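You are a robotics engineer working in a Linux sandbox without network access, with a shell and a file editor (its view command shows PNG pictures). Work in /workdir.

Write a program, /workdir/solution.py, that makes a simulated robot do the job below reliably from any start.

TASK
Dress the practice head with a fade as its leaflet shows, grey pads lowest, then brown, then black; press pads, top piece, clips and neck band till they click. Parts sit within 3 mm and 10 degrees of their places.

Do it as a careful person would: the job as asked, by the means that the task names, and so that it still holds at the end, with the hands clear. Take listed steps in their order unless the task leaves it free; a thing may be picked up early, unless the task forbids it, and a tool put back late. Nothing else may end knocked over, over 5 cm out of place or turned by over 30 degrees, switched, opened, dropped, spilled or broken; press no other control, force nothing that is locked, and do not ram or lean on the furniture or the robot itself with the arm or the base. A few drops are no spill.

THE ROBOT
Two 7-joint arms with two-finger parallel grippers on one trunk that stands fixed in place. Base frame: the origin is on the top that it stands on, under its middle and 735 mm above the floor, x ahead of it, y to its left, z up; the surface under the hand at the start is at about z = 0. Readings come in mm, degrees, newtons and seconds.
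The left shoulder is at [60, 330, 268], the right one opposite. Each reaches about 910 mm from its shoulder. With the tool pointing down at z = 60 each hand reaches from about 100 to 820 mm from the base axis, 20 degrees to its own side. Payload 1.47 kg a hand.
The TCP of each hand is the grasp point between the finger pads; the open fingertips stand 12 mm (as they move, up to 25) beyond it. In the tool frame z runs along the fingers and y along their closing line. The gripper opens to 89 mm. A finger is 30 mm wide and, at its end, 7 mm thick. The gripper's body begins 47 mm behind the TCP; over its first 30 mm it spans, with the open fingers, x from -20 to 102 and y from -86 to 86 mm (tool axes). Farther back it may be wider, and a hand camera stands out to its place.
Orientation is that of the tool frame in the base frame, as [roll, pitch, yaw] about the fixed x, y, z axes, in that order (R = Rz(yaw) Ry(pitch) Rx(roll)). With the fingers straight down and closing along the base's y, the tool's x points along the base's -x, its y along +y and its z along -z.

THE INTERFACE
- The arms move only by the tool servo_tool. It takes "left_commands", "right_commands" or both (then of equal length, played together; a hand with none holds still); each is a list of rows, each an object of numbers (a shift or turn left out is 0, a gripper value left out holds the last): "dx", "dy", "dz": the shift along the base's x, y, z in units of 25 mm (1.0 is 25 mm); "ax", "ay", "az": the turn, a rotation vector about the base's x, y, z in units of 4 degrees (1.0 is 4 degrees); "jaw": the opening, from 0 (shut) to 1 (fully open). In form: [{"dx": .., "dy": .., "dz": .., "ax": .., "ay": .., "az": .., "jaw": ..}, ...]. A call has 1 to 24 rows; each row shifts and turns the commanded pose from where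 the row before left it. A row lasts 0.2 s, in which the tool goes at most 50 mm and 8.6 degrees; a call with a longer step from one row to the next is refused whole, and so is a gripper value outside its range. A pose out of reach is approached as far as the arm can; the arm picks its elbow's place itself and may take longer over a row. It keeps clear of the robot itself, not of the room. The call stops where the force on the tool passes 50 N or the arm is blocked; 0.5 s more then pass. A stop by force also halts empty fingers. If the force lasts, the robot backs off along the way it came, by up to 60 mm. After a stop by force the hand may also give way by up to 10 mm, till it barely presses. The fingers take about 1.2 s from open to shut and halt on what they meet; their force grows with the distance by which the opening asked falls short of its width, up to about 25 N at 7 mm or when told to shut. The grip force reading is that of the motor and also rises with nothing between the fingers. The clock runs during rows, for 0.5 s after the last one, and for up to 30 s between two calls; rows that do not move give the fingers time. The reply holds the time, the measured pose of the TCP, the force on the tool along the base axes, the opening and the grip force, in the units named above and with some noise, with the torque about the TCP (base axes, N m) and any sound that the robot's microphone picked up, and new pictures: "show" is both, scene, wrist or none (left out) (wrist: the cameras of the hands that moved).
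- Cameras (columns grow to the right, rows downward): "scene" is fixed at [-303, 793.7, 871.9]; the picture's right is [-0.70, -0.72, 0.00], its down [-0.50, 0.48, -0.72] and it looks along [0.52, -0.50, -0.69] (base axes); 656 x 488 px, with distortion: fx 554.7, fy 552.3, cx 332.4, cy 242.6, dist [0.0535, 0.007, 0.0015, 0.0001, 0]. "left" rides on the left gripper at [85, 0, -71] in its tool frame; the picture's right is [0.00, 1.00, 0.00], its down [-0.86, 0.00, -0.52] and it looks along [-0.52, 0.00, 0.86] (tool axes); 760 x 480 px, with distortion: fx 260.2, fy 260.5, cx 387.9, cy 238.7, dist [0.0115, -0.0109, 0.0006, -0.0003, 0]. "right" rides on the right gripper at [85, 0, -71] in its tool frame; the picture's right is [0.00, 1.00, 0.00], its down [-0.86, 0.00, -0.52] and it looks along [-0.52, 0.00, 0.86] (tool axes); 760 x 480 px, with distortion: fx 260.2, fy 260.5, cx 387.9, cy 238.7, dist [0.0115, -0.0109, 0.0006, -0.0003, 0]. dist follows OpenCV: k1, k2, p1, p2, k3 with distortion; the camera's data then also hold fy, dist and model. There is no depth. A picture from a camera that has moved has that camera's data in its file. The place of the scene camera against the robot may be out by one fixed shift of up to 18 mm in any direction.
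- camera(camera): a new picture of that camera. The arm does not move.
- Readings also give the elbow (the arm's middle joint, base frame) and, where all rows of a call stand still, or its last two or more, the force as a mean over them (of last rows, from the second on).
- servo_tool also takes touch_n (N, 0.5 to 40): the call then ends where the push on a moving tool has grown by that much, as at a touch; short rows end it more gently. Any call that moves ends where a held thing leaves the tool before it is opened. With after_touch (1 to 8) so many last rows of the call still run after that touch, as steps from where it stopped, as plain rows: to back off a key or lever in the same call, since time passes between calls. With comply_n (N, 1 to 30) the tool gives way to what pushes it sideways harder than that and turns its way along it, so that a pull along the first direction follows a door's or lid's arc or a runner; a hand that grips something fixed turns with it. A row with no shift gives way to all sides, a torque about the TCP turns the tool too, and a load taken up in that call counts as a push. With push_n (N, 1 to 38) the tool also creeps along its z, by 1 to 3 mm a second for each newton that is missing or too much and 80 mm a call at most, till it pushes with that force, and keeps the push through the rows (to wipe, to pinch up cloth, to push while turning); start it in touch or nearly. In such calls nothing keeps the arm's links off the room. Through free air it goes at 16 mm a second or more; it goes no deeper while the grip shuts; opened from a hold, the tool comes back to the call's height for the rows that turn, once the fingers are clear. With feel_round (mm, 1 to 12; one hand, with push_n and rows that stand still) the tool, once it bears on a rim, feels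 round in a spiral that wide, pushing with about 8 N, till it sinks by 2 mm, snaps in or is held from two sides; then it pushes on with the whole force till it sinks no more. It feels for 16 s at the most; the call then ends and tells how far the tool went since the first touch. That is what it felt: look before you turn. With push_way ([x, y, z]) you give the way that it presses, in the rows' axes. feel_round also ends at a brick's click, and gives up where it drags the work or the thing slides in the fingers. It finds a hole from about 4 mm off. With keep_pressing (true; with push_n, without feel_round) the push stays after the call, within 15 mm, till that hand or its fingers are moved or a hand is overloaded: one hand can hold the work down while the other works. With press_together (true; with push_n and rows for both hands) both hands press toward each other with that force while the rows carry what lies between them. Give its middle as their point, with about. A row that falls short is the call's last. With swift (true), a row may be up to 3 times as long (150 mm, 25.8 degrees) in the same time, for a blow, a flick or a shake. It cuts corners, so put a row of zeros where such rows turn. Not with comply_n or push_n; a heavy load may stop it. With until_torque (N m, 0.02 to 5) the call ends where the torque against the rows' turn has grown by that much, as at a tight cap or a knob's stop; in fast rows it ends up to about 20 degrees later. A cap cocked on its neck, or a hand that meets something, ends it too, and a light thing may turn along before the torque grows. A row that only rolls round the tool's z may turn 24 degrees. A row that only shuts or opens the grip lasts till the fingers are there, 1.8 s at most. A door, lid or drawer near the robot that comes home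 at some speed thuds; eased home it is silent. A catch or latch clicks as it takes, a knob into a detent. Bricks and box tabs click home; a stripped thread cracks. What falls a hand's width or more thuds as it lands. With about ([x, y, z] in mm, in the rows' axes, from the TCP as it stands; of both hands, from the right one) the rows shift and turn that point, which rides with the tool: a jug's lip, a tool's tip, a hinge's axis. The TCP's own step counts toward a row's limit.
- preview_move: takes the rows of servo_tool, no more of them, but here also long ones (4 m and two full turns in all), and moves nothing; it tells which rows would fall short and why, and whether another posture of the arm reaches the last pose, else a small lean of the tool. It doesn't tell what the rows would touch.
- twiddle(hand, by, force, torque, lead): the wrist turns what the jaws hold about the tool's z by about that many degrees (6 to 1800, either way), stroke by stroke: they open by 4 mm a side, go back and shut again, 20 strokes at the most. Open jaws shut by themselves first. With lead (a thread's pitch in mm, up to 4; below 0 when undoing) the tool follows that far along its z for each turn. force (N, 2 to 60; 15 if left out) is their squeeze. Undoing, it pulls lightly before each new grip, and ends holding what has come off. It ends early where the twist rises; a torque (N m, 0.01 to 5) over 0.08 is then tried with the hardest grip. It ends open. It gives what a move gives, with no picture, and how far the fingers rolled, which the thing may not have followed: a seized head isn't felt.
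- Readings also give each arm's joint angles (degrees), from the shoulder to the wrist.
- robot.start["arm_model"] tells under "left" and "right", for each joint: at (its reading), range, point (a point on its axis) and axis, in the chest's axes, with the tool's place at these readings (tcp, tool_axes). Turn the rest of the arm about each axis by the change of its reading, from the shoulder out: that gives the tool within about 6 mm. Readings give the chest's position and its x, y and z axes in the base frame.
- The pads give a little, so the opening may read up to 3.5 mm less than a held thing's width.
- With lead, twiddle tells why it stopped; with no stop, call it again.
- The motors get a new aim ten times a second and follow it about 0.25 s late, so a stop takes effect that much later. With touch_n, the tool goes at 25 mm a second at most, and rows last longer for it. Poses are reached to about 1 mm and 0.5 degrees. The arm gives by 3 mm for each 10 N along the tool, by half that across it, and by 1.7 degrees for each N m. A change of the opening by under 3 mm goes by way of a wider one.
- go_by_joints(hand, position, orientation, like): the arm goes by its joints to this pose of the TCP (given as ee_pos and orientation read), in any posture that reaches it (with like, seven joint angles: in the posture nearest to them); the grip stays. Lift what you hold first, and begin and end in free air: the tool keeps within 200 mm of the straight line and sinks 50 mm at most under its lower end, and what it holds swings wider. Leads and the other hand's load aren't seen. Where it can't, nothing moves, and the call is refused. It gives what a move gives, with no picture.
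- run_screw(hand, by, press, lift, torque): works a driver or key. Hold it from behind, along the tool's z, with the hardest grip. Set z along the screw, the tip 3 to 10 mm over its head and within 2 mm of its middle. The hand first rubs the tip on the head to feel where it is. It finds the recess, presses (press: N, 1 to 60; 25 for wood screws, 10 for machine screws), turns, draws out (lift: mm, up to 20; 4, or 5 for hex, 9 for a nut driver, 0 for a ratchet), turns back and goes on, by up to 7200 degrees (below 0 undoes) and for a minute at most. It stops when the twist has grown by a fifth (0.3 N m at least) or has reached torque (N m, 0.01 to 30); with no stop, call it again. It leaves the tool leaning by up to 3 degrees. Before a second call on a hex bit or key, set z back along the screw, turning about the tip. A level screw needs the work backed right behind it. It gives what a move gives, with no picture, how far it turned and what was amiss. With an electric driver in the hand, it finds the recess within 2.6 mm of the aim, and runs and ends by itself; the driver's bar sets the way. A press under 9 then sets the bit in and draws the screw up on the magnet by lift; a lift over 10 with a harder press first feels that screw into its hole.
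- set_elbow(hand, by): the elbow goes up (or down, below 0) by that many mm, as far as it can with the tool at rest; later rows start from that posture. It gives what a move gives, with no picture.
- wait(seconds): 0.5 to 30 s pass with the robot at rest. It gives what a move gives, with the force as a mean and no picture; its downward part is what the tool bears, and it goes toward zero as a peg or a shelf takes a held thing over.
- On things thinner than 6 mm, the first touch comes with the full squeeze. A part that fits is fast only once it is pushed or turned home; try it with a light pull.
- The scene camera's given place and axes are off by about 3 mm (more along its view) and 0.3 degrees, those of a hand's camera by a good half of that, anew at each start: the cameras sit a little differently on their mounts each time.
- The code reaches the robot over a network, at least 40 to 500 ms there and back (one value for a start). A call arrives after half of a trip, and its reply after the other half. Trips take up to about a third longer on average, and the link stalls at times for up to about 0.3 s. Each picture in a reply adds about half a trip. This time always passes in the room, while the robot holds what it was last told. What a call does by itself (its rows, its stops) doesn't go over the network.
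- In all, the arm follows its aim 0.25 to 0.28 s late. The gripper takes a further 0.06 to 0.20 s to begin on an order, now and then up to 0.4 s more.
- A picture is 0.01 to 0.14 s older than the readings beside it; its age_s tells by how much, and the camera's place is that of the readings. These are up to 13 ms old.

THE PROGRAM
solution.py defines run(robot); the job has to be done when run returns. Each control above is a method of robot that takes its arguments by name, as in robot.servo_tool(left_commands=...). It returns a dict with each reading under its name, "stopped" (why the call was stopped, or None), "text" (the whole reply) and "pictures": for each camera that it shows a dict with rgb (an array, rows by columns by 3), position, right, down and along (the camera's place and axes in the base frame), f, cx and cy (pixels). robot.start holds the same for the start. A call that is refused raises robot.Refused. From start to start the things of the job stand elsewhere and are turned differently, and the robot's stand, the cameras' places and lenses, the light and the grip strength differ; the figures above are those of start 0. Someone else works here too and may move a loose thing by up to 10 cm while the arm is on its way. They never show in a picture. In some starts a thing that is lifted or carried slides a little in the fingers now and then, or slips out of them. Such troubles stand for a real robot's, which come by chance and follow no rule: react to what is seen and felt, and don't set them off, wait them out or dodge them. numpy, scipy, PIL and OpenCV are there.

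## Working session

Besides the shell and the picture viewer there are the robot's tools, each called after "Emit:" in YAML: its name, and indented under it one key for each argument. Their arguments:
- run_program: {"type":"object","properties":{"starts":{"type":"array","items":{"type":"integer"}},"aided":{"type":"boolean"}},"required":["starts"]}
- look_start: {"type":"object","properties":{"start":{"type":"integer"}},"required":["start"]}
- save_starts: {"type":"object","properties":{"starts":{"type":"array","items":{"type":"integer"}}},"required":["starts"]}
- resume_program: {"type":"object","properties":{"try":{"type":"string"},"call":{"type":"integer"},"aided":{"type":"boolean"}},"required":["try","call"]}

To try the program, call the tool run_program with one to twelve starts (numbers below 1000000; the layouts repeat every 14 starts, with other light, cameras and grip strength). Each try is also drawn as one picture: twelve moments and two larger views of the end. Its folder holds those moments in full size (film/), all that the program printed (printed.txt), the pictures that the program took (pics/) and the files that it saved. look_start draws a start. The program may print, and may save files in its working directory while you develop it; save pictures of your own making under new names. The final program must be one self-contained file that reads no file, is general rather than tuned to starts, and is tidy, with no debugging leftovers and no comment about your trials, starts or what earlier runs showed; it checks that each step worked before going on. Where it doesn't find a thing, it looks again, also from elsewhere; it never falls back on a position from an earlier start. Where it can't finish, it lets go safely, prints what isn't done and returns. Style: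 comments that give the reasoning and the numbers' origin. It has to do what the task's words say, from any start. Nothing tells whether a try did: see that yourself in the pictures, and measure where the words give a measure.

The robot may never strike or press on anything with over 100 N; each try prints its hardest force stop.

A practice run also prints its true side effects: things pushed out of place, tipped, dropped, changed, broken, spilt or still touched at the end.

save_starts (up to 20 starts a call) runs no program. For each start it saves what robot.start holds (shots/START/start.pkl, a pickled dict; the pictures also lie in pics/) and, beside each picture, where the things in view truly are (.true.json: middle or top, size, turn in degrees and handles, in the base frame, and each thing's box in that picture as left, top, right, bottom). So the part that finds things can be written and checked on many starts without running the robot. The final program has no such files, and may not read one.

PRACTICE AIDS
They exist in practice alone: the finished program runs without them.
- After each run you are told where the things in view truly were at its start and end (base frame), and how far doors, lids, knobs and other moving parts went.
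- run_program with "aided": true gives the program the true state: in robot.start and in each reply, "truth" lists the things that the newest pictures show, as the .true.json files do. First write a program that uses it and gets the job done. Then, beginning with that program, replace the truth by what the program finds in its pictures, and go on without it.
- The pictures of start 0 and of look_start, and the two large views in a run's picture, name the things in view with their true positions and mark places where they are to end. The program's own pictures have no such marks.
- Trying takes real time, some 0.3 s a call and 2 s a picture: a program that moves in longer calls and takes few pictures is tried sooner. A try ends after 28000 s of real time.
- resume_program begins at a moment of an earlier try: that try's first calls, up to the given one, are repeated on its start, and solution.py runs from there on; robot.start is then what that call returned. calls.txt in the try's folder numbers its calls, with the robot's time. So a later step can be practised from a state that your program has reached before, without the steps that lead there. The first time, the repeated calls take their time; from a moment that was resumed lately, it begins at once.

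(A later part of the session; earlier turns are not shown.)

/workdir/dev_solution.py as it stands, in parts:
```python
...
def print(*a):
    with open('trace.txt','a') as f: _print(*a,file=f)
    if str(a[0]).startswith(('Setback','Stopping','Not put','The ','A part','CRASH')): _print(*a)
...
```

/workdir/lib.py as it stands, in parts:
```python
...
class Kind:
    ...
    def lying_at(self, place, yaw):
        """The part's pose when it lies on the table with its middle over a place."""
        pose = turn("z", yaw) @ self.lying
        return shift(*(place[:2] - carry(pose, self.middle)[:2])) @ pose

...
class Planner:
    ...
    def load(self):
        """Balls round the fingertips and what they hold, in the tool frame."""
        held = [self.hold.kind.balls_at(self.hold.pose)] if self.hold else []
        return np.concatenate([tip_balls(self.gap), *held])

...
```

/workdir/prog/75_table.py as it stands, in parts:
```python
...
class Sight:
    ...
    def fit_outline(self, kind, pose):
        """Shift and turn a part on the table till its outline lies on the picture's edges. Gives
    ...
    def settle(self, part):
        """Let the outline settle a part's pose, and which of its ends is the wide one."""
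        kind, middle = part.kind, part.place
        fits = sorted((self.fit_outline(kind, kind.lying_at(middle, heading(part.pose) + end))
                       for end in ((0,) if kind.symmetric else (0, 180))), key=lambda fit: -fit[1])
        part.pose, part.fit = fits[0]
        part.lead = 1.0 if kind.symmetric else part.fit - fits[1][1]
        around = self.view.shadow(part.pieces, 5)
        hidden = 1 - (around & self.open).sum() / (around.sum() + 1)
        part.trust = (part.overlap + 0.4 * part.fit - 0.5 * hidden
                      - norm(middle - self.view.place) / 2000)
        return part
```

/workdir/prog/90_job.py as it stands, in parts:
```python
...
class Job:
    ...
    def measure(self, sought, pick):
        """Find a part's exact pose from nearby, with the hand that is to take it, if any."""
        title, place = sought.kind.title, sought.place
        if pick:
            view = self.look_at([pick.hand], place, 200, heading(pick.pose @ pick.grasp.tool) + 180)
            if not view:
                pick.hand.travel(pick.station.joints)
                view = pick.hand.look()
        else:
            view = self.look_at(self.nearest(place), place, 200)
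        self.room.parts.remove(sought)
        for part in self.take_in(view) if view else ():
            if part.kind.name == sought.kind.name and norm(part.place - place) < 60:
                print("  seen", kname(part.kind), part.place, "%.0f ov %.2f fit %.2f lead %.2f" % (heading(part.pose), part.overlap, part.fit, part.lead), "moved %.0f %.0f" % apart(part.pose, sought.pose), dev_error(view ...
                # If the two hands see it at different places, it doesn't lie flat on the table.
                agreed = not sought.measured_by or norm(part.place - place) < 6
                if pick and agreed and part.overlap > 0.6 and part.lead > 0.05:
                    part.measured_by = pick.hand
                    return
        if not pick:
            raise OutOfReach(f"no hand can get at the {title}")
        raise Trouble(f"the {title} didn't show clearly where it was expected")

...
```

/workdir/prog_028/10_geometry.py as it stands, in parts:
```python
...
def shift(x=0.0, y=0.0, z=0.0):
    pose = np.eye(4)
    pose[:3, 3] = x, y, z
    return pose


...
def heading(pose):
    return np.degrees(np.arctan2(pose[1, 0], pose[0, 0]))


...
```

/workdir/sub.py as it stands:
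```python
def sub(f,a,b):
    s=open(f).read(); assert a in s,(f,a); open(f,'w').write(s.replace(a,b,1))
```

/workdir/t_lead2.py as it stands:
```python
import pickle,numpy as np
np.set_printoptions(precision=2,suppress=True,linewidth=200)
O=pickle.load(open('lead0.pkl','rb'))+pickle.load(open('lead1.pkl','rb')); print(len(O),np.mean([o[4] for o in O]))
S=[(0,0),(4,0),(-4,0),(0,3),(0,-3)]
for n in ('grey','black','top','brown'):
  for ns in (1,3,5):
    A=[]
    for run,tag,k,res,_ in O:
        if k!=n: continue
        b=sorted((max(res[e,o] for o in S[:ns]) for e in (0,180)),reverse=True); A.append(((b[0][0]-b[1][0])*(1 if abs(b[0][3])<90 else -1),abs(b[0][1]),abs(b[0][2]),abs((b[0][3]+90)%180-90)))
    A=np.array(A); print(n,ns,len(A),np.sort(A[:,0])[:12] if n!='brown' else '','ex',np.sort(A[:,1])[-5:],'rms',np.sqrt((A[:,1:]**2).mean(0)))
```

```bash
cd /workdir && python3 t_lead2.py; cat dev.py; cat t_sweep.py; cat t_b.py; cat tr2.sh
```

```text
520 0.14152769904870252
grey 1 162 [-0.08 -0.04 -0.02 -0.    0.01  0.02  0.05  0.1   0.12  0.14  0.14  0.15] ex [3.17 4.22 4.9  5.57 6.42] rms [1.17 1.3  6.86]
grey 3 162 [0.   0.   0.01 0.09 0.09 0.1  0.1  0.11 0.12 0.12 0.12 0.14] ex [1.86 1.87 2.07 2.31 5.56] rms [0.92 1.32 6.78]
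grey 5 162 [0.   0.   0.01 0.08 0.1  0.1  0.12 0.12 0.13 0.13 0.13 0.14] ex [1.86 1.87 2.07 2.31 5.56] rms [0.91 1.2  6.77]
black 1 155 [-0.02  0.03  0.04  0.04  0.04  0.06  0.07  0.08  0.08  0.08  0.08  0.08] ex [1.63 1.78 1.89 1.91 2.01] rms [0.66 1.14 1.83]
black 3 155 [0.03 0.03 0.04 0.05 0.05 0.05 0.06 0.06 0.07 0.07 0.07 0.07] ex [1.63 1.78 1.89 1.91 3.93] rms [0.72 1.15 1.78]
black 5 155 [0.03 0.04 0.05 0.06 0.06 0.07 0.07 0.07 0.07 0.08 0.08 0.08] ex [1.54 1.56 1.6  1.65 1.86] rms [0.61 1.03 1.57]
top 1 40 [0.09 0.1  0.14 0.15 0.15 0.16 0.17 0.17 0.18 0.19 0.2  0.2 ] ex [1.1  1.13 1.52 1.8  1.89] rms [0.75 1.39 1.  ]
top 3 40 [0.09 0.1  0.13 0.14 0.14 0.15 0.15 0.16 0.17 0.18 0.18 0.2 ] ex [1.1  1.23 1.49 1.8  1.89] rms [0.75 1.39 0.97]
top 5 40 [0.1  0.14 0.14 0.14 0.15 0.15 0.16 0.16 0.18 0.18 0.2  0.2 ] ex [1.1  1.23 1.49 1.8  1.89] rms [0.75 1.32 0.88]
brown 1 163  ex [1.69 1.7  1.81 2.   3.01] rms [0.84 0.81 0.78]
brown 3 163  ex [4.29 4.37 5.64 5.97 6.21] rms [1.27 0.81 0.76]
brown 5 163  ex [3.89 4.29 4.37 5.97 6.21] rms [1.2  0.76 0.72]
from devlib import *
import pickle,time,geo
from scipy.optimize import least_squares
np.set_printoptions(precision=2,suppress=True,linewidth=200)
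def outline_ix(view,W,spacing=2.):
    """outline with linear weights on flattened corners"""
    # trick: recover (piece,a,b,share) by tagging
    flat=view.project(W); origin,far=flat.min((0,1))-3,flat.max((0,1))+3; zoom=4.
    mask=np.zeros(np.ceil((far-origin)*zoom).astype(int)[::-1],np.uint8); edges=[]
    for index,corners in enumerate(flat):
        hull=cv2.convexHull(corners.astype(np.float32),returnPoints=False).ravel()
        cv2.fillConvexPoly(mask,np.round((corners[hull]-origin)*zoom).astype(np.int32),1)
        edges.append(np.c_[np.full(len(hull),index),hull,np.roll(hull,-1)])
    piece,a,b=np.concatenate(edges).T; way=flat[piece,b]-flat[piece,a]; ends=np.cumsum(norm(way,axis=1)); marks=np.arange(spacing/2,ends[-1],spacing); edge=np.searchsorted(ends,marks)
    piece,a,b,way=piece[edge],a[edge],b[edge],way[edge]; length=norm(way,axis=1,keepdims=True); share=1-(ends[edge]-marks)[:,None]/length; normals=way[:,::-1]*[1,-1]/length
    beyond=np.round((flat[piece,a]+share*way-origin)*zoom+1.8*normals).astype(int); free=mask[beyond[:,1],beyond[:,0]]==0
    piece,a,b,share=piece[free],a[free],b[free],share[free]
    return (lambda W:W[piece,a]*(1-share)+W[piece,b]*share),normals[free]
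def shapefit(V,model,x,find,spread,Ls=(7,5,4,3,3,3)):
    """model(x,i)->world pieces for view i"""
    x=np.array(x,float); x0=x.copy()
    for L in Ls:
        O=[]
        for i,v in enumerate(V):
            W=model(x,i); g,n=outline_ix(v,W); uv=v.project(g(W)); t=find(v,uv,n,L); ok=np.isfinite(t)&(sample(v.own_hand(),uv[None],1)[0]==0); O.append((i,v,g,ok,uv+n*t[:,None],n))
        res=lambda d:np.concatenate([((v.project(g(model(x0+d,i)))-q)*n).sum(1)[ok] for i,v,g,ok,q,n in O])
        x=x0+adjust(res,x-x0,np.array(spread,float),L/6)
    print(x,'med',np.median(abs(res(x-x0))).round(2)); return x,O
def crop(v,pts,extra=None,sz=420,gamma=.6,margin=20,text=None):
    c=(pts.min(0)+pts.max(0))/2; S=sz/(np.ptp(pts,axis=0).max()+margin)
    M=np.array([[S,0,sz/2-c[0]*S],[0,S,sz/2-c[1]*S]]); im=cv2.warpAffine(v.rgb[...,::-1].copy(),M,(sz,sz),flags=cv2.INTER_CUBIC); im=(255*(im.clip(0,255)/255)**gamma).astype(np.uint8)
    for u in pts: cv2.circle(im,tuple(np.round(M@[*u,1]).astype(int).tolist()),1 if sz>250 else 0,(0,0,255),-1)
    if extra is not None:
        for u in extra: cv2.circle(im,tuple(np.round(M@[*u,1]).astype(int).tolist()),0,(0,255,0),-1)
    if text: cv2.putText(im,text,(3,12),0,.4,(0,255,255),1)
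    return im
def sheet(ims,cols=4,out='v/a.jpg'):
    ims=list(ims)
    while len(ims)%cols: ims.append(ims[0]*0)
    cv2.imwrite(out,np.vstack([np.hstack(ims[i:i+cols]) for i in range(0,len(ims),cols)]))
def cells(G): return np.array([G[i:i+2,j:j+2].reshape(8,3) for i in range(G.shape[0]-1) for j in range(G.shape[1]-1)])
NAMES={'stubble pad':'grey','short hair pad':'brown','long hair pad':'black','top hair piece':'top','orange claw clip':'orange','pink claw clip':'pink','neck band':'band'}
def truth_part(t):
    k=KINDS[NAMES[t['name']]]; p=turn('z',t['yaw'])@k.lying; c=carry(p,(k.low+k.high)/2)
    return Part(k,shift(t['centre'][0]-c[0],t['centre'][1]-c[1])@p)
def mkview(P,skew=None):
    v=View(P,P['skew'] if skew is None else skew,P['gap']); v.P=P; return v
CENTRE={'grey':(0,-1.9,2.4),'brown':(0,0,4.6),'black':(0,1.9,7),'top':(0,17.4,4.6),'orange':(0,0,1.7),'pink':(0,0,1.7),'band':(0,0,-23.6)}
def truth_part(t):
    k=KINDS[NAMES[t['name']]]; p=turn('z',t['yaw'])@k.lying; c=carry(p,CENTRE[k.name])
    return Part(k,shift(t['centre'][0]-c[0],t['centre'][1]-c[1])@p)
def arms_of(s,gap=88):
    out=[]
    for h in HANDS:
        a=Arm(s,h); c,r=a.balls(np.array(s[h+'_joint angles'])*a.sign,hand_balls(gap)); out.append(np.c_[c[0],r])
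    return out
def err(p,truth):
    T=[truth_part(t) for t in truth if NAMES.get(t['name'])==p.kind.name]
    if not T: return np.full(3,999.)
    t=min(T,key=lambda t:norm(t.pose[:3,3]-p.pose[:3,3])); e=carry(inverse(t.pose),p.pose[:3,3]); a=wrap(heading(p.pose)-heading(t.pose))
    if p.kind.symmetric: a=wrap(2*a)/2
    return np.r_[e[:2],a]
import glob
def run_dir(n): return glob.glob('/workdir/runs/%03d_start%s'%(int(str(n).split('.')[0]),(str(n)+'.*').split('.')[1]))[0]
def views(n,only=''):
    d=run_dir(n); out={}
    for P in pickle.load(open(d+'/log.pkl','rb')):
        if re.search(only,P['name']):
            P['rgb']=cv2.imread(f"{d}/{P['name']}.png")[...,::-1].copy(); v=View(P,P['skew'],P['gap'],P['arms']); v.P=P; v.tag=P['name']; out[P['name']]=v
    return out
def room_of(v):
    r=Room(); r.head,r.leaflet=v.P['head'],v.P['leaflet']; r.parts=[Part(ALL[n],p) for n,p in v.P['parts']]; r.fallen=v.P.get('fallen',{}); r.wanted={s.kind for s in STEPS[v.P['step']:]}; return r
def drawn(u,kind,pose,sz=250,text=None,margin=20):
    return crop(u,u.project(carry(pose,outline(u,kind.pieces,pose,3)[0])),sz=sz,text=text or u.tag,margin=margin)
def planners(v,k=0):
    s=pickle.load(open(f'/workdir/shots/{k}/start.pkl','rb')); room=room_of(v); H=[Planner(s,n,room) for n in HANDS]; H[0].other,H[1].other=H[1],H[0]
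    for h,q in zip(H,v.P['joints']): h.joints=q; h.head=room.head; h.gap=88
    return room,H
def tkind(t):
    n=NAMES[t['name']]; a=t.get('tilt',0)
    if a<30: return KINDS[n]
    K=[k for k in OVERTURNED if k.name==n and abs(np.degrees(np.arccos((k.lying@k.turned)[2,2].clip(-1,1)))-a)<15]
    return K[0] if K else None
def kname(k): return k.name+{1:'',0:'/side',-1:'/over'}[round(k.turned[2,2])]+'T'*bool(k.lying[2,2]<.9) if k else 'odd'
def judge(p,truth):
    c=carry(p.pose@p.kind.turned,CENTRE[p.kind.name]); T=[t for t in truth if t['name'] in NAMES]
    if not T: return None,999,0
    t=min(T,key=lambda t:norm((t['centre']-c)[:2])); return tkind(t),norm((t['centre']-c)[:2]),t
ALL={kname(k):k for k in [*KINDS.values(),*OVERTURNED]}
from dev import *
import sys
run,num=sys.argv[1].split(':'); v=list(views(run,'^'+num).values())[0]
room,H=planners(v,int(run.split('.')[1])%14); p=min(room.parts,key=lambda p:norm(p.place[:2]-list(map(float,sys.argv[2:4]))))
print(kname(p.kind),p.place)
for d in (False,True):
    for h in H: h.dare(d); h.joints=h.rest
    t=time.time(); s=sweep(H,p); print(d,'t %.1f'%(time.time()-t),s and (s.hand.name,s.dragging,s.joints.round(),(s.last-s.first)[:3,3],s.first[:3,2]), s and len(s.hand.route(s.joints)))
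    t=time.time(); k=any_pick(H,[p]); print('  pick t %.1f'%(time.time()-t),k and (k.hand.name,k.merit,k.grasp.lean,len(k.hand.route(k.station.joints))))
from dev import *
import sys
run,num=sys.argv[1].split(':'); v=list(views(run,'^'+num).values())[0]
room,H=planners(v,int(run.split('.')[1])%14); p=min(room.parts,key=lambda p:norm(p.place[:2]-list(map(float,sys.argv[2:4]))))
p.pose=p.kind.lying_at(np.array(sys.argv[2:4],float),float(sys.argv[4]))
for alone in (0,1):
  if alone: room.parts=[p]
  for d in (False,True):
    for h in H: h.dare(d); h.joints=h.rest
    s=sweep(H,p); k=any_pick(H,[p]); print(alone,d,s and (s.hand.name,s.dragging,(s.last-s.first)[:3,3],s.first[:3,2]),k and (k.hand.name,round(k.merit),k.grasp.lean))
for d in "$@"; do echo "== $d"; grep -v "^    push\|release\|felt a touch\|_[a-z]* stops so far: [0-9]*$\|^   home\|REFUSED\|POSTURE\|lost at\|slipped out\|heard: thud$\|^left\|^right\|^head\|touch.*row's line" runs/$d/trace.txt | sed 's/ t [0-9.]* call / #/; s/  */ /g; s/Setback: /!/; s/ (array.*//; s/ cost [0-9]*//' | cut -c1-130 | awk '{if ($0 ~ /^ seen/) {prev=""; print} else {if (prev!="") print prev; prev=$0}} END{print prev}'; done
```

```bash
cd /workdir && sh tr2.sh 030_start46 | tail -60 | cut -c1-220; echo ------; sh tr2.sh 030_start54 | tail -60 | cut -c1-220
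```

```text
 shoved True [-53.1 50.1 -3.3] [-22.2 61.1 0. ] None
grey left RELAY w 58 lean 0 merit -21 [ -20.8 -203.7 7.6] #162
!the grey pad didn't show clearly where it was expected.
grey right RELAY w 58 lean 54 merit -111 [ 36. -255.1 7.6] #169
 NO ROUTE [[-114.0, -20.0, -0.0, 115.0, -0.0, 85.0, 0.0], [26.0, -79.0, 94.0, 141.0, 42.0, 109.0, 120.0]]
!the right arm found no way.
 seen grey [ 31.9 -251.5 7.6] 57 ov 0.75 fit 0.85 lead 0.22 moved 5 1 ERR [ 0.1 -1.3] -0 178_measure
grey left RELAY w 58 lean -30 merit -74 [ 31.9 -251.5 7.6] #178
 # 186 servo_tool left hand out of reach, approached as far as the arm can: row 3 (row 3: the arm would meet the robot's body; sho
 short 38.99319698423329 gap 88.8
!the fingers didn't get hold of the grey pad.
grey left RELAY w 58 lean 54 merit -96 [ 31.9 -251.5 7.6] #188
!the left arm found no way.
grey left RELAY w 58 lean 54 merit -96 [ 31.9 -251.5 7.6] #215
 SHOVE grey [ 31.9 -251.5 7.6]
 NO ROUTE [[-114.0, -20.0, -0.0, 115.0, -0.0, 85.0, 0.0], [56.0, 44.0, 89.0, 146.0, 151.0, -66.0, -124.0]]
!the right arm found no way.
 seen grey [ 31.7 -251.9 7.6] 56 ov 0.76 fit 0.84 lead 0.21 moved 0 0 ERR [-0.4 -1.3] -1 228_measure
grey left RELAY w 58 lean 54 merit -87 [ 31.7 -251.9 7.6] #228
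 # 239 servo_tool left hand out of reach, approached as far as the arm can: row 6 (row 6: the arm would meet the robot's body; sho
 short 27.209667602264883 gap 79.9
!the fingers didn't get hold of the grey pad.
 seen grey [ 31.7 -251.9 7.6] 57 ov 0.78 fit 0.82 lead 0.34 moved 0 1 ERR [-0.4 -1.3] -0 251_measure
grey right RELAY w 58 lean -30 merit -96 [ 31.7 -251.9 7.6] #251
 # 260 servo_tool right hand out of reach, approached as far as the arm can: row 3 (row 3: the arm would meet the robot's body; sh
 short 40.68510949775282 gap 88.7
!the fingers didn't get hold of the grey pad.
grey left RELAY w 58 lean 54 merit -110 [ 31.7 -251.9 7.6] #262
 SHOVE grey [ 31.7 -251.9 7.6]
 NO ROUTE [[43.0, 42.0, 91.0, 150.0, 147.0, -68.0, -135.0], [-115.0, -20.0, 0.0, 115.0, 0.0, 85.0, 0.0]]
!the right arm found no way.
grey left RELAY w 58 lean 54 merit -110 [ 31.7 -251.9 7.6] #263
 NO ROUTE [[43.0, 42.0, 91.0, 150.0, 147.0, -68.0, -135.0], [-115.0, -20.0, 0.0, 115.0, 0.0, 85.0, 0.0]]
!the right arm found no way.
grey left RELAY w 58 lean 54 merit -110 [ 31.7 -251.9 7.6] #263
 NO ROUTE [[43.0, 42.0, 91.0, 150.0, 147.0, -68.0, -135.0], [-115.0, -20.0, 0.0, 115.0, 0.0, 85.0, 0.0]]
!the right arm found no way.
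grey left RELAY w 58 lean 54 merit -110 [ 31.7 -251.9 7.6] #263
 SHOVE grey [ 31.7 -251.9 7.6]
 NO ROUTE [[43.0, 42.0, 91.0, 150.0, 147.0, -68.0, -135.0], [-115.0, -20.0, 0.0, 115.0, 0.0, 85.0, 0.0]]
!the right arm found no way.
grey left RELAY w 58 lean 54 merit -110 [ 31.7 -251.9 7.6] #264
 NO ROUTE [[43.0, 42.0, 91.0, 150.0, 147.0, -68.0, -135.0], [-115.0, -20.0, 0.0, 115.0, 0.0, 85.0, 0.0]]
!the right arm found no way.
grey left RELAY w 58 lean 54 merit -110 [ 31.7 -251.9 7.6] #264
 NO ROUTE [[43.0, 42.0, 91.0, 150.0, 147.0, -68.0, -135.0], [-115.0, -20.0, 0.0, 115.0, 0.0, 85.0, 0.0]]
!the right arm found no way.
grey left RELAY w 58 lean 54 merit -110 [ 31.7 -251.9 7.6] #264
 SHOVE grey [ 31.7 -251.9 7.6]
 NO ROUTE [[43.0, 42.0, 91.0, 150.0, 147.0, -68.0, -135.0], [-115.0, -20.0, 0.0, 115.0, 0.0, 85.0, 0.0]]
!the right arm found no way.
 seen grey [ 37.1 -254.9 7.6] 57 ov 0.70 fit 0.60 lead 0.17 moved 6 0 ERR [ 0.1 -7.4] -0 280_measure
grey left RELAY w 58 lean 54 merit -103 [ 37.1 -254.9 7.6] #280
 confirm [0.62, 0.15, 0.53, 0.9] 292_pick_up
 # 293 servo_tool left hand out of reach, approached as far as the arm can: row 7 (row 7: the arm would meet the robot's body; sho
 short 18.34275620609109 gap 88.8
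 seen grey [ 34.5 -253.8 7.6] 57 ov 0.72 fit 0.66 lead 0.26 moved 3 0 ERR [-0.4 -4.7] -0 302_measure
!no hand can get at the grey pad.
Stopping: too many setbacks.
Not put on: grey pad, brown pad, brown pad, brown pad, black pad, black pad, black pad, top piece, orange clip, pink clip, neck ba
------
 haul (-12, -9, 7)
 seen grey [435.3 351.9 7.6] 32 ov 0.87 fit 0.92 lead 0.22 moved 3 0 ERR [ 0.2 -0.5] 0 056_measure
grey left direct w 43 lean 0 merit -19 [435.3 351.9 7.6] #56
 haul (-22, -11, 14)
 seen grey [ 78.1 235.6 7.6] 54 ov 0.86 fit 0.81 lead 0.35 moved 1 1 ERR [-0.1 0.9] 1 082_measure
grey right RELAY w 58 lean -36 merit -67 [ 78.1 235.6 7.6] #82
 gap 55.5 58
 aside -21.0
 haul (-15, 0, 19)
 # 91 go_by_joints heard: thud | stopped (right hand): the held thing left the tool; the commanded pose is now the measured one
!no hand can get at the grey pad.
 seen grey/over [54.6 7.8 7.9] 101 ov 0.70 fit 0.41 lead 0.04 moved 36 30 ERR [-4.7 8.2] 5 163_measure
!the grey pad didn't show clearly where it was expected.
!no hand can get at the grey pad.
!no grey pad is to be seen.
 SHOVE grey [44.9 23. 7.6]
 shoved True [50.9 58.5 -5.3] [41.8 49.8 0. ] None
grey left direct w 43 lean -36 merit -67 [95.8 81.5 7.6] #256
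!the grey pad didn't show clearly where it was expected.
!no hand can get at the grey pad.
 SHOVE grey [53. 11.2 7.6]
 shoved True [47.3 54.9 -9.8] [41.8 49.8 0. ] None
grey right RELAY w 58 lean -24 merit -23 [100.3 66.1 7.6] #276
!the grey pad didn't show clearly where it was expected.
!no hand can get at the grey pad.
 SHOVE grey [53.1 4.9 7.6]
 shoved True [73.5 12.4 -6.4] [64. 11.3 0. ] None
grey left direct w 43 lean 36 merit -77 [126.5 17.3 7.6] #305
!the grey pad didn't show clearly where it was expected.
!no hand can get at the grey pad.
!no hand can get at the grey pad.
 SHOVE grey [53.2 12.1 7.6]
 shoved True [ 48.4 55.3 -10.5] [41.8 49.8 0. ] None
grey right RELAY w 58 lean -24 merit -23 [101.6 67.4 7.6] #322
!the grey pad didn't show clearly where it was expected.
 seen grey/over [47.6 15.9 7.9] -166 ov 0.52 fit 0.52 lead 0.02 moved 13 80 ERR [14. -7.7] 83 338_measure
!the grey pad didn't show clearly where it was expected.
!no hand can get at the grey pad.
grey left RELAY w 58 lean 66 merit -93 [55.6 9.1 7.6] #342
 SHOVE grey [55.6 9.1 7.6]
 shoved True [70.9 13.1 -6.8] [64. 11.3 0. ] None
grey right direct w 43 lean 36 merit -179 [126.5 22.2 7.6] #348
!the grey pad didn't show clearly where it was expected.
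 seen grey/over [54.4 11.7 7.9] -72 ov 0.68 fit 0.45 lead 0.06 moved 7 176 ERR [-2.4 -8.5] 179 359_measure
grey/over left RELAY w 58 lean 66 merit -92 [54.4 11.7 7.9] #359
!the grey pad didn't show clearly where it was expected.
grey left RELAY w 58 lean 60 merit -86 [59. 3. 7.6] #369
 SHOVE grey [59. 3. 7.6]
 shoved True [71.4 13.7 -7.9] [64. 11.3 0. ] None
grey right direct w 43 lean -24 merit -99 [130.4 16.7 7.6] #375
!the grey pad didn't show clearly where it was expected.
!no hand can get at the grey pad.
grey left RELAY w 58 lean 66 merit -91 [53.6 13.6 7.6] #393
 SHOVE grey [53.6 13.6 7.6]
 shoved True [ 46.8 54.6 -11. ] [41.8 49.8 0. ] None
grey right direct w 43 lean 12 merit -137 [100.4 68.2 7.6] #400
!the grey pad didn't show clearly where it was expected.
!no hand can get at the grey pad.
Stopping: too many setbacks.
Not put on: grey pad, brown pad, brown pad, brown pad, black pad, black pad, black pad, top piece, orange clip, pink clip, neck ba
```

```bash
cd /workdir && cat prog/78_held.py; sed -n 1,40p runs/030_start49/trace.txt | cut -c1-170; grep -h "feel" runs/0[23]*/trace.txt | cut -c1-200 | head -40
```

```text
# ----------------------------------------------------------------------- a part in the fingers

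class Hold:
    """A part in a hand. The first picture is taken as it is grasped, while its pose is known;
    later ones are compared with that to see how far it has slid."""

    HALF, PLAY = 10, 32  # half a patch's width and how far it is looked for, in pixels

    def __init__(self, kind, grasp, pose, view):
        self.kind, self.grasp, self.view = kind, grasp, view
        self.first = self.pose = pose  # in the tool frame
        self.slide = np.zeros(6)  # from the one to the other
        self.touched_early = False  # on its way down to the table

    def patches(self, now):
        """Points on the part's outline and on its face, in the tool frame, each with a map of how
        well the patch round it matches the new picture nearby."""
        before, pieces = self.view, carry(self.first, self.kind.pieces)
        mask = before.shadow(carry(before.tool, pieces), 3) & (1 - before.own_hand(2))
        # An edge may be light on dark in one picture and dark on light in the next.
        marks = [(point, "slope") for point in outline(before, pieces, before.tool, 10)[0]]
        if self.kind.colour in ROWS:
            middle = carry(self.first, [0, 0, -SKULL_RADIUS])
            marks += [(top, "detail") for top in pieces[:, 1::2].mean(1)
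                      if (top - middle) @ (MOUNT[:3, 3] - top) > 0]
        elif self.kind.name in TUFTS:
            # The fingers hide a clip's sides, but not its ends and those of its steel spring.
            ends = np.r_[box([0], (-19, 19), [2.3]), box([0], (-15, -13, 13, 15), [5])]
            marks += [(end, "slope") for end in carry(self.first, ends)]
        for point, look in marks:
            def cut(image, half):
                return cv2.getRectSubPix(image.astype(np.float32), (2 * half + 1,) * 2,
                                         tuple(before.project(carry(before.tool, point))))

            counted = np.round(cut(mask, self.HALF))
            if counted.mean() > 0.45:
                yield point, np.nan_to_num(cv2.matchTemplate(
                    cut(getattr(now, look), self.HALF + self.PLAY),
                    cut(getattr(before, look), self.HALF), cv2.TM_CCOEFF_NORMED, mask=counted))

    def update(self, now):
        """Follow the part in a new picture: its patches vote on how it has moved."""
        found = list(self.patches(now))
        if not found:
            return
        points, maps = map(np.array, zip(*found))
        pixels = now.project(carry(now.tool, points))
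        pivot = np.array([0, 0, tip_length(self.grasp.width) - 4])
        # Between the fingers a part can slide and pivot, and a pad also rolls on its sloping
        # sides. The smallest move that explains the picture is taken; the more so for a clip,
        # which shows few patches and is held by the fingers' whole width.
        spread = np.array([4, 0.7, 4.5, 3, 7, 2.5])
        doubt = 0.012 * np.array([1, 3, 1, 3, 3, 3]) if self.kind.name in TUFTS else 0.004

        def votes(slides):
            turns = Rotation.from_rotvec(slides[:, 3:], degrees=True).as_matrix()
            moved = (turns @ (points - pivot).T).transpose(2, 0, 1) + pivot + slides[:, :3]
            steps = now.project(carry(now.tool, moved)) - pixels[:, None] + self.PLAY
            likeness = [sample(image, step[None])[0] for image, step in zip(maps, steps)]
            return np.mean(likeness, 0) - norm(slides * doubt, axis=1)

        random, best = np.random.default_rng(0), np.tile(self.slide, (40, 1))
        for reach in (1, 1, 1, 0.5, 0.3, 0.2, 0.12, 0.07, 0.04, 0.02):
            slides = np.r_[best, random.normal(np.repeat(best, 100, 0), reach * spread)]
            best = slides[np.argsort(-votes(slides))[:40]]
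        # Along the camera's line of sight the pose is unsure by a millimetre or two, so it is
        # only changed for a move that clearly shows.
        new, old = votes(np.array([best[0], self.slide]))
        self.dev = (best[0], new, old, len(points))  #DEV
        if old < 0.2 or new > old + 0.06: print("  slid", *[np.round(x, 2) for x in self.dev], now.tag)  #DEV
        if new > max(old + 0.06, 0.2):
            self.slide = best[0]
            self.pose = shift(*pivot) @ nudge(self.slide) @ shift(*-pivot) @ self.first
right 4 [ 375.4 -154.9    1.    -0.     0.     0.2] [-1.   1.2  0.2 -0.   0.1  0.1] 0.93
left 3 [ 376.1 -155.5    0.    -0.    -0.     0.1] [-1.1  1.1 -4.  -0.1  0.   0. ] 0.94
head [ 376.1 -155.5    0.    -0.    -0.     0.1] leaflet [ 508.1 -441.5    0.     0.     0.     0.1] parts 13
grey right direct w 43 lean 0 cost 0 merit -20 [272.2  87.2   7.6] t 35.4 call 19
  seen grey [274.2  85.3   7.6] -130 ov 0.89 fit 0.81 lead 0.24 moved 3 0 ERR [0.4 0.4] 0 027_measure
grey right direct w 43 lean 0 cost 0 merit -12 [274.2  85.3   7.6] t 67.1 call 27
  haul (-11, -8, 7)
    push 4.6 -1.1N fast 1 [0.8 0.1] [-0.4  2.2]
    release p=[-0.7  0.1 -0.7] F=[ 0.4  2.  -1. ] gap=42.8
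grey right direct w 43 lean 24 cost 14 merit -43 [ 414.5 -440.7    7.6] t 99.5 call 45
  seen grey [ 411.9 -438.1    7.6] 72 ov 0.87 fit 0.80 lead 0.22 moved 4 6 ERR [-0.1 -0.2] -0 050_measure
grey right direct w 43 lean 24 cost 14 merit -35 [ 411.9 -438.1    7.6] t 109.7 call 50
  haul (-20, -13, 12)
    push 5.5 0.2N fast 1 [ 1.9 -0.2] [-0.7  1.5]
    push 5.4 1.5N fast 1 [ 1.9 -0.3] [-1.2  2.1]
    push 4.7 3.5N fast 1 [ 1.6 -0.4] [-1.8  1.9]
    push 3.8 4.0N fast 2 [ 0.8 -0. ] [-0.7  3.8]
    release p=[-0.8 -0.  -0.8] F=[-2.3 -3.5  3.3] gap=42.7
grey right direct w 43 lean -36 cost 22 merit -109 [351.  -34.5   7.6] t 144.8 call 72
  seen grey [354.3 -36.4   7.6] -37 ov 0.81 fit 0.53 lead 0.05 moved 6 178 ERR [ 5.5 -0.3] -178 076_measure
Setback: the grey pad didn't show clearly where it was expected.
grey right direct w 43 lean -36 cost 22 merit -99 [354.3 -36.4   7.6] t 150.5 call 76
  seen grey [353.9 -36.9   7.6] -37 ov 0.82 fit 0.44 lead 0.06 moved 1 0 ERR [ 5.4 -1. ] -178 079_measure
grey right direct w 43 lean -36 cost 22 merit -91 [353.9 -36.9   7.6] t 155.5 call 79
  haul (-56, -46, 10)
    push 11.2 -0.3N fast 2 [-7.7 -0.1] [0.2 0. ]
    push 10.9 3.4N fast 2 [-7.3 -0.1] [-3.2 -1.1]
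    push 10.7 5.5N fast 2 [-7.2 -0.1] [-4.4 -0.3]
    push 10.7 10.2N fast 2 [-7.1  0.1] [-6.2 -0.5]
    # 101 servo_tool the right tool went since the first touch: [8.1, -2.1, -3.5] | stopped in row 3 (right hand): it sank and bears again, or is held from two sides; the
    feel p=[7.  4.  0.2] F=[0.  0.1 1.4] gap=42.5
    release p=[7.  4.  0.2] F=[0.  0.1 1.4] gap=42.5
    push 9.0 1.1N fast 2 [-5.6 -0.8] [ 0.5 -0.9]
    push 8.8 3.0N fast 2 [-5.4 -0.7] [-2.7 -1.6]
    push 8.0 6.5N fast 2 [-5.1 -0.8] [-3.9 -1.9]
    push 7.2 7.0N fast 2 [-4.9 -1.3] [-4.4 -2.9]
    push 6.9 13.5N fast 2 [-4.6 -0.9] [-7.7 -2.5]
    push 6.8 14.6N fast 2 [-4.6 -0.3] [-8.  -1.8]
    push 5.8 14.8N fast 2 [-4.  -1.6] [-8.8 -3.2]
    # 112 servo_tool heard: snap, pop
    feel p=[ 6.2 -0.3  1.9] F=[-0.3  0.5  0.9] gap=48.6
    feel p=[ 0.4 -1.  -4. ] F=[-1.3 -1.   0.5] gap=16.7
    feel p=[-7.  -7.4 13.8] F=[4.7 6.1 5.9] gap=48.6
    feel p=[-0.9  4.3  9.8] F=[ 0.5 -0.2  7.8] gap=48.5
    feel p=[ 0.3 -3.2  2.2] F=[-0.  -2.5  1.4] gap=16.6
    feel p=[-4.6  2.6 11.7] F=[-0.5 -5.   8.7] gap=17.3
    feel p=[ 2.2 -3.9  2.3] F=[0.8 0.9 1.9] gap=48.0
    feel p=[-2.5 -0.   0.2] F=[ 0.3 -0.   1.5] gap=46.2
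    feel p=[7.  4.  0.2] F=[0.  0.1 1.4] gap=42.5
```

```bash
cd /workdir && cat prog/25_parts.py
```

```text
def cells(lattice):
    """The convex pieces between the rows and columns of a two-layer lattice of points."""
    rows, columns = lattice.shape[:2]
    return np.array([lattice[i:i + 2, j:j + 2].reshape(8, 3)
                     for i in range(rows - 1) for j in range(columns - 1)])


def shell(directions, thickness, flare):
    """A patch of hair that lies on the skull in these directions from its middle; its top is
    its underside, raised and scaled by `flare`."""
    under = directions / norm(directions, axis=-1, keepdims=True) * 90.5 - [0, 0, SKULL_RADIUS]
    return cells(np.stack([under, under * flare + [0, 0, thickness]], 2))


def direction(latitude, longitude, stud):
    """A direction from the skull's middle, in the frame of the middle stud at latitude `stud`."""
    return carry(inverse(on_skull(stud, 0, 0)), on_skull(latitude, longitude, 1)[:3, 3])


def pad_pieces(colour, thickness, flare):
    """A pad fills its cell of the studs' grid, with straight edges from corner to corner."""
    row = ROWS[colour]
    lower, upper = (np.linspace(direction(row + lat, 18, row), direction(row + lat, -18, row), 7)
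                    for lat in (-12.5, 12.5))
    return shell(np.linspace(lower, upper, 5), thickness, flare)


TUFTS = {"orange": shift(-20.3, -0.4, 32.7), "pink": shift(20.3, -0.4, 32.7)}  # the clips' places


def top_pieces():
    corners = np.array([direction(42.8, lon, CROWN) for lon in (55.9, 17.9, -17.9, -55.9)])
    back = np.array([np.interp(np.linspace(0, 3, 10), range(4), c) for c in corners.T]).T
    front = np.linspace([-0.357, 0.592, 0.723], [0.357, 0.592, 0.723], 10)
    tufts = [carry(tuft, box((-4.5, 4.5), (-16, 16), (-22, -1))) for tuft in TUFTS.values()]
    return np.concatenate([shell(np.linspace(back, front, 8), 9.5, (1.11, 1.095, 0.8)), tufts])


def clip_pieces():
    pieces = [box((-8.4, 8.4), (-20.7, 20.7), (0, 2.3))]
    for side in (-1, 1):
        wing, teeth = side * np.array([4.4, 6.4]), side * np.array([5.9, 8.4])
        pieces.append(np.r_[box(wing, (-17, 17), [2.3]), box(wing, (-10, 10), [16])])
        pieces += [box(teeth, (y - 2.2, y + 2.2), (-12.6, 0)) for y in np.linspace(-18, 18, 5)]
    return np.array(pieces)


def band_pieces():
    angle = np.radians(np.linspace(-94.3, 94.3, 17))[:, None, None]
    radius, y = np.array([47.8, 52.6]), np.array([[-12.6], [12.6]])
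    return cells(np.stack(np.broadcast_arrays(radius * np.sin(angle), y,
                                              radius * np.cos(angle) - 48), -1))


class Grasp:
    """A way to hold a part: the fingers come down the z of the frame `spot` till their tips are
    level with it, and close on `width`. The hand is turned by `yaw` about that z and leans by
    `lean` about its closing line. It may come `askew`: the closing fingers then turn the part."""

    def __init__(self, width, spot, yaw, lean, mounts=False, askew=0):
        self.width, self.spot, self.yaw, self.lean, self.askew = width, spot, yaw, lean, askew
        self.squaring = spot @ turn("z", askew) @ inverse(spot)
        self.cost = 0.6 * abs(lean) + abs(askew)
        self.mounts = mounts  # False: good only to move the part across the table
        # A leaning finger holds with its lower corner, so that is brought nearer to the spot.
        pivot = np.clip(0.4 * lean, -9, 9)
        dip = (15 - abs(pivot)) * abs(np.sin(np.radians(lean)))
        self.tool = (spot @ shift(z=dip) @ turn("z", yaw) @ turn("y", lean)
                     @ shift(x=-pivot) @ DOWN @ shift(z=-tip_length(width)))
        self.opening = np.clip(width + 14 + 0.7 * abs(askew), 28, OPEN)


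def grasps(width, spot, closing, mounting_lean=-1):
    """All grasps that close along one of a spot's axes, "x" or "y"."""
    return [Grasp(width, spot, yaw + 90 * (closing == "x"), lean, abs(lean) <= mounting_lean)
            for lean in (0, 12, -12, 24, -24, 36, -36, 50) for yaw in (0, 180)]


class Kind:
    """A kind of part. Its frame lies where it meets its stud or tuft: z outward, y toward the
    crown. On the table it rests tilted by `tilt` about its x."""

    def __init__(self, name, pieces, tilt, symmetric, ways):
        self.name, self.pieces, self.symmetric, self.grasps = name, pieces, symmetric, ways
        self.colour = "black" if name == "top" else name
        self.title = {"top": "top piece", "band": "neck band"}.get(
            name, name + (" pad" if name in ROWS else " clip"))
        self.lying = shift(z=-carry(turn("x", tilt), pieces)[..., 2].min()) @ turn("x", tilt)
        self.low, self.high = pieces.min((0, 1)), pieces.max((0, 1))
        self.middle = (self.low + self.high) / 2
        self.upright, self.turned = self, np.eye(4)
        # For the planner: one 10 mm ball for each 16 mm cube that holds the middle of a piece.
        middles = pieces.mean(1)
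        cube = np.unique(np.round(middles / 16), axis=0, return_inverse=True)[1].ravel()
        self.balls = np.array([[*middles[cube == k].mean(0), 10] for k in range(cube.max() + 1)])

    def makeshifts(self):
        """Many more grasps, for a part that lies where none of the usual ones fits."""
        return [Grasp(usual.width, usual.spot, usual.yaw, lean, askew=askew)
                for usual in self.grasps if usual.lean == 0
                for lean in range(-60, 67, 6) for askew in (0, 12, -12, 24, -24)]

    def balls_at(self, pose):
        return np.c_[carry(pose, self.balls[:, :3]), self.balls[:, 3]]

    def lying_at(self, place, yaw):
        """The part's pose when it lies on the table with its middle over a place."""
        pose = turn("z", yaw) @ self.lying
        return shift(*(place[:2] - carry(pose, self.middle)[:2])) @ pose

    def overturned(self, turned, tilt, symmetric, ways):
        """The kind as it may lie after a fall, in a frame whose z is up again."""
        other = Kind(self.name, carry(turned, self.pieces), tilt, symmetric, ways)
        other.upright, other.turned = self, turned
        other.colour += " back" * (self.colour in ROWS)
        return other


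# Pads are put on held across their rows, where only the thinner row below is in the fingers'
# way: the tips stay about level with that row's top. Likewise the band's stay above the neck.
KINDS = {kind.name: kind for kind in (
    Kind("grey", pad_pieces("grey", 9.3, (1.03, 1.025, 1.35)), 1.3, False,
         grasps(43, shift(0, -2, -1), "y", 36) + grasps(58, shift(0, -2, -1.5), "x")),
    Kind("brown", pad_pieces("brown", 13.2, (1.08, 1.07, 1.1)), 0, True,
         grasps(47, shift(z=7), "y", 12) + grasps(47, shift(), "y") + grasps(63, shift(z=-1), "x")),
    Kind("black", pad_pieces("black", 15.3, (1.145, 1.065, 1.05)), -1.3, False,
         grasps(48.5, shift(0, 2, 10.5), "y", 0) + grasps(48.5, shift(0, 2, 1), "y")
         + grasps(62, shift(y=2), "x")),
    Kind("top", top_pieces(), 6.4, False, grasps(50, shift(z=17), "x", 36)),
    *(Kind(name, clip_pieces(), 0, True,
           grasps(17, shift(z=-5), "x", 36) + grasps(42, shift(z=-6), "y")) for name in TUFTS),
    Kind("band", band_pieces(), 0, True,
         grasps(26, shift(z=0.5), "y", 12) + grasps(26, shift(z=-8), "y")))}
NECK = on_skull(0, 0, 48.5) @ shift(y=-108.3)  # the band's place


def overturned_kinds():
    """The parts on their backs, and the clips and the band on their sides too."""
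    def across(width, spots):
        return [grasp for spot in spots for grasp in grasps(width, spot, "y")]

    over = turn("y", 180)
    for name in ROWS:
        pad = KINDS[name]
        spot = shift(0, pad.middle[1], 1.5 - pad.high[2])
        yield pad.overturned(over, 0, pad.symmetric, grasps(pad.grasps[0].width, spot, "y")
                             + grasps(pad.grasps[-1].width, spot, "x"))
    # The top piece stands on its tufts or tips onto its front. It is too wide for the fingers, so
    # they take it by a side of its rim.
    rims = [over @ shift(z=-SKULL_RADIUS) @ turn("z", side) @ turn("x", -25) @ shift(z=95.5)
            @ turn("x", -90) for side in (-90, 90)]
    for tilt in (0, -38):
        yield KINDS["top"].overturned(over, tilt, False, across(20, rims))
    for name in TUFTS:
        yield KINDS[name].overturned(over, 0, True, across(42, [shift(z=-6)]))
        yield KINDS[name].overturned(turn("y", 90), 0, False, across(42, [shift(-3, 0, -5)]))
    # The band is taken off its middle, which is left for the other hand.
    sides = [shift(0, 48, -8) @ turn("z", side) @ shift(y=-50.2) for side in (-60, 60)]
    yield KINDS["band"].overturned(turn("x", 90), 0, False, across(7, sides))
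    yield KINDS["band"].overturned(over, 0, True, across(26, [shift(38, 0, 5)]))


OVERTURNED = list(overturned_kinds())
```

```bash
cd /workdir && cat > t_lead3.py <<'E'
import pickle,numpy as np
np.set_printoptions(precision=2,suppress=True,linewidth=200)
O=pickle.load(open('lead0.pkl','rb'))+pickle.load(open('lead1.pkl','rb'))
S=[(0,0),(4,0),(-4,0),(0,3),(0,-3)]
for n in ('grey','black','top'):
  for ns in (1,5):
    A=[]
    for run,tag,k,res,_ in O:
        if k!=n: continue
        b=sorted((max(res[e,o] for o in S[:ns]) for e in (0,180)),reverse=True); A.append(((b[0][0]-b[1][0])*(1 if abs(b[0][3])<90 else -1),b[0][0]))
    A=np.array(A); A=A[A[:,0].argsort()]; print(n,ns,A[:10].T,'fits',np.sort(A[:,1])[:12],np.median(A[:,1]))
E
python3 t_lead3.py
```

```text
grey 1 [[-0.08 -0.04 -0.02 -0.    0.01  0.02  0.05  0.1   0.12  0.14]
 [ 0.59  0.4   0.54  0.53  0.42  0.42  0.42  0.6   0.66  0.67]] fits [0.4  0.42 0.42 0.42 0.53 0.54 0.58 0.59 0.6  0.61 0.62 0.63] 0.8156169600687967
grey 5 [[0.   0.   0.01 0.08 0.1  0.1  0.12 0.12 0.13 0.13]
 [0.42 0.52 0.42 0.61 0.66 0.73 0.79 0.69 0.66 0.61]] fits [0.42 0.42 0.52 0.61 0.61 0.62 0.63 0.65 0.65 0.66 0.66 0.66] 0.8189652544467081
black 1 [[-0.02  0.03  0.04  0.04  0.04  0.06  0.07  0.08  0.08  0.08]
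 [ 0.42  0.38  0.42  0.36  0.36  0.4   0.39  0.43  0.54  0.52]] fits [0.36 0.36 0.36 0.38 0.39 0.4  0.42 0.42 0.42 0.42 0.42 0.42] 0.574188892940252
black 5 [[0.03 0.04 0.05 0.06 0.06 0.07 0.07 0.07 0.07 0.08]
 [0.53 0.37 0.45 0.46 0.44 0.42 0.53 0.4  0.42 0.51]] fits [0.37 0.38 0.4  0.42 0.42 0.43 0.43 0.43 0.43 0.43 0.44 0.44] 0.5818380466662151
top 1 [[0.09 0.1  0.14 0.15 0.15 0.16 0.17 0.17 0.18 0.19]
 [0.45 0.5  0.57 0.54 0.51 0.53 0.5  0.54 0.48 0.63]] fits [0.45 0.45 0.48 0.5  0.5  0.5  0.51 0.53 0.54 0.54 0.54 0.54] 0.6169642910587065
top 5 [[0.1  0.14 0.14 0.14 0.15 0.15 0.16 0.16 0.18 0.18]
 [0.5  0.55 0.54 0.57 0.55 0.45 0.54 0.53 0.51 0.48]] fits [0.45 0.48 0.5  0.5  0.51 0.53 0.54 0.54 0.55 0.55 0.55 0.55] 0.6257327995785673
```

```bash
cd /workdir && python3 - <<'E'
from sub import sub
sub('prog/75_table.py','''        kind, middle = part.kind, part.place
        fits = sorted((self.fit_outline(kind, kind.lying_at(middle, heading(part.pose) + end))
                       for end in ((0,) if kind.symmetric else (0, 180))), key=lambda fit: -fit[1])
        part.pose, part.fit = fits[0]
        part.lead = 1.0 if kind.symmetric else part.fit - fits[1][1]
''','''        def best_fit(end):
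            # A side in shadow puts the silhouette some mm off, which may favour the wrong end.
            pose = kind.lying_at(middle, heading(part.pose) + end)
            return max((self.fit_outline(kind, shift(*pose[:2, :2] @ off) @ pose)
                        for off in ((0, 0), (4, 0), (-4, 0), (0, 3), (0, -3))), key=share)

        kind, middle, share = part.kind, part.place, operator.itemgetter(1)
        if kind.symmetric:
            (part.pose, part.fit), part.lead = self.fit_outline(kind, part.pose), 1.0
        else:
            worse, (part.pose, part.fit) = sorted(map(best_fit, (0, 180)), key=share)
            part.lead = part.fit - share(worse)
''')
sub('prog/90_job.py','''                if pick and agreed and part.overlap > 0.6 and part.lead > 0.05:
''','''                # The right end leads by about 0.2 on grey hair, and by half that on the rest.
                ends_known = part.lead > (0.08 if part.kind.colour == "grey" else 0.05)
                if pick and agreed and ends_known and part.overlap > 0.6:
''')
E
sed -n 1,30p prog/10_geometry.py; sh tr2.sh 030_start46 | head -24; grep -B1 -A3 "shoved True" runs/02*/trace.txt | grep -v "^--" | cut -c1-170 | head -90
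```

```text
"""Dress the practice head: nine hair pads, the top piece, two claw clips and the neck band.

The hand cameras find the head by its studs and the parts by their outlines. Each part is then
picked up, looked at in the fingers, carried along a path checked against the head, the leaflet
and the robot itself, and pressed on till the microphone hears it snap.

Lengths are in mm, angles in degrees, forces in N; a pose is a 4 x 4 matrix in the base frame.
"""
import collections
import functools
import itertools
import re

import cv2
import numpy as np
from scipy.ndimage import gaussian_filter1d
from scipy.spatial.distance import cdist
from scipy.spatial.transform import Rotation

norm = np.linalg.norm
HANDS = ("left", "right")


# ------------------------------------------------------------------------------------ geometry

def shift(x=0.0, y=0.0, z=0.0):
    pose = np.eye(4)
    pose[:3, 3] = x, y, z
    return pose

== 030_start46
 seen grey [357.1 202.5 7.6] 9 ov 0.85 fit 0.85 lead 0.23 moved 3 2 ERR [0.1 0.3] -1 028_measure
grey right direct w 43 lean 0 merit -18 [357.1 202.5 7.6] #28
 haul (-17, -10, 9)
 # 53 servo_tool heard: pop
 seen grey [545.6 -66.7 7.6] -140 ov 0.84 fit 0.85 lead 0.29 moved 2 0 ERR [-1.4 0.6] -0 066_measure
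grey left direct w 43 lean 0 merit -42 [545.6 -66.7 7.6] #66
 haul (-25, -13, 17)
 seen grey [ 37. -179.2 7.6] 48 ov 0.87 fit 0.83 lead 0.29 moved 4 1 ERR [ 1.2 -1.8] -1 104_measure
grey left RELAY w 43 lean -12 merit -10 [ 37. -179.2 7.6] #104
 gap 0.1 43
 short 2.847716647714797e-14 gap 0.1
!the fingers didn't get hold of the grey pad.
grey left RELAY w 58 lean -12 merit -20 [ 37. -179.2 7.6] #115
!the grey pad didn't show clearly where it was expected.
!no hand can get at the grey pad.
 seen grey [ 32.8 -252.2 7.6] 59 ov 0.78 fit 0.69 lead 0.20 moved 1 3 ERR [-0.1 -2.4] 2 139_measure
 seen grey [ 32.2 -253.8 7.6] 51 ov 0.74 fit 0.61 lead 0.20 moved 1 9 ERR [-1.4 -3. ] -6 152_measure
grey left RELAY w 58 lean -30 merit -79 [ 32.2 -253.8 7.6] #152
 NO ROUTE [[19.0, -50.0, 115.0, 134.0, 23.0, 94.0, 143.0], [-115.0, -20.0, 0.0, 115.0, 0.0, 85.0, 0.0]]
!the right arm found no way.
grey left RELAY w 58 lean -30 merit -79 [ 32.2 -253.8 7.6] #152
 NO ROUTE [[19.0, -50.0, 115.0, 134.0, 23.0, 94.0, 143.0], [-115.0, -20.0, 0.0, 115.0, 0.0, 85.0, 0.0]]
!the right arm found no way.
runs/029_start11/trace.txt-  SHOVE black/over [ 449.8 -353.6   10.7]
runs/029_start11/trace.txt:  shoved True [-42.3  48.7   5.7] [-41.8  49.8   0. ] None
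runs/029_start11/trace.txt-black/over right RELAY w 48.5 lean 0 cost 0 merit -16 [ 407.5 -304.8   10.7] t 734.3 call 405
runs/029_start11/trace.txt-Setback: the black pad didn't show clearly where it was expected.
runs/029_start11/trace.txt-  seen black/over [ 445.  -343.9   10.7] -89 ov 0.72 fit 0.53 lead 0.06 moved 21 82 ERR [-4.1  2.2] -3 411_measure
runs/029_start4/trace.txt-  SHOVE black [ 574.1 -136.1   10.3]
runs/029_start4/trace.txt:  shoved True [ -0.2  64.8 -21.5] [ 0. 65.  0.] None
runs/029_start4/trace.txt-black right direct w 48.5 lean 0 cost 0 merit -58 [573.9 -71.3  10.3] t 1033.0 call 548
runs/029_start4/trace.txt-Setback: the black pad didn't show clearly where it was expected.
runs/029_start4/trace.txt-Setback: no hand can get at the black pad.
```

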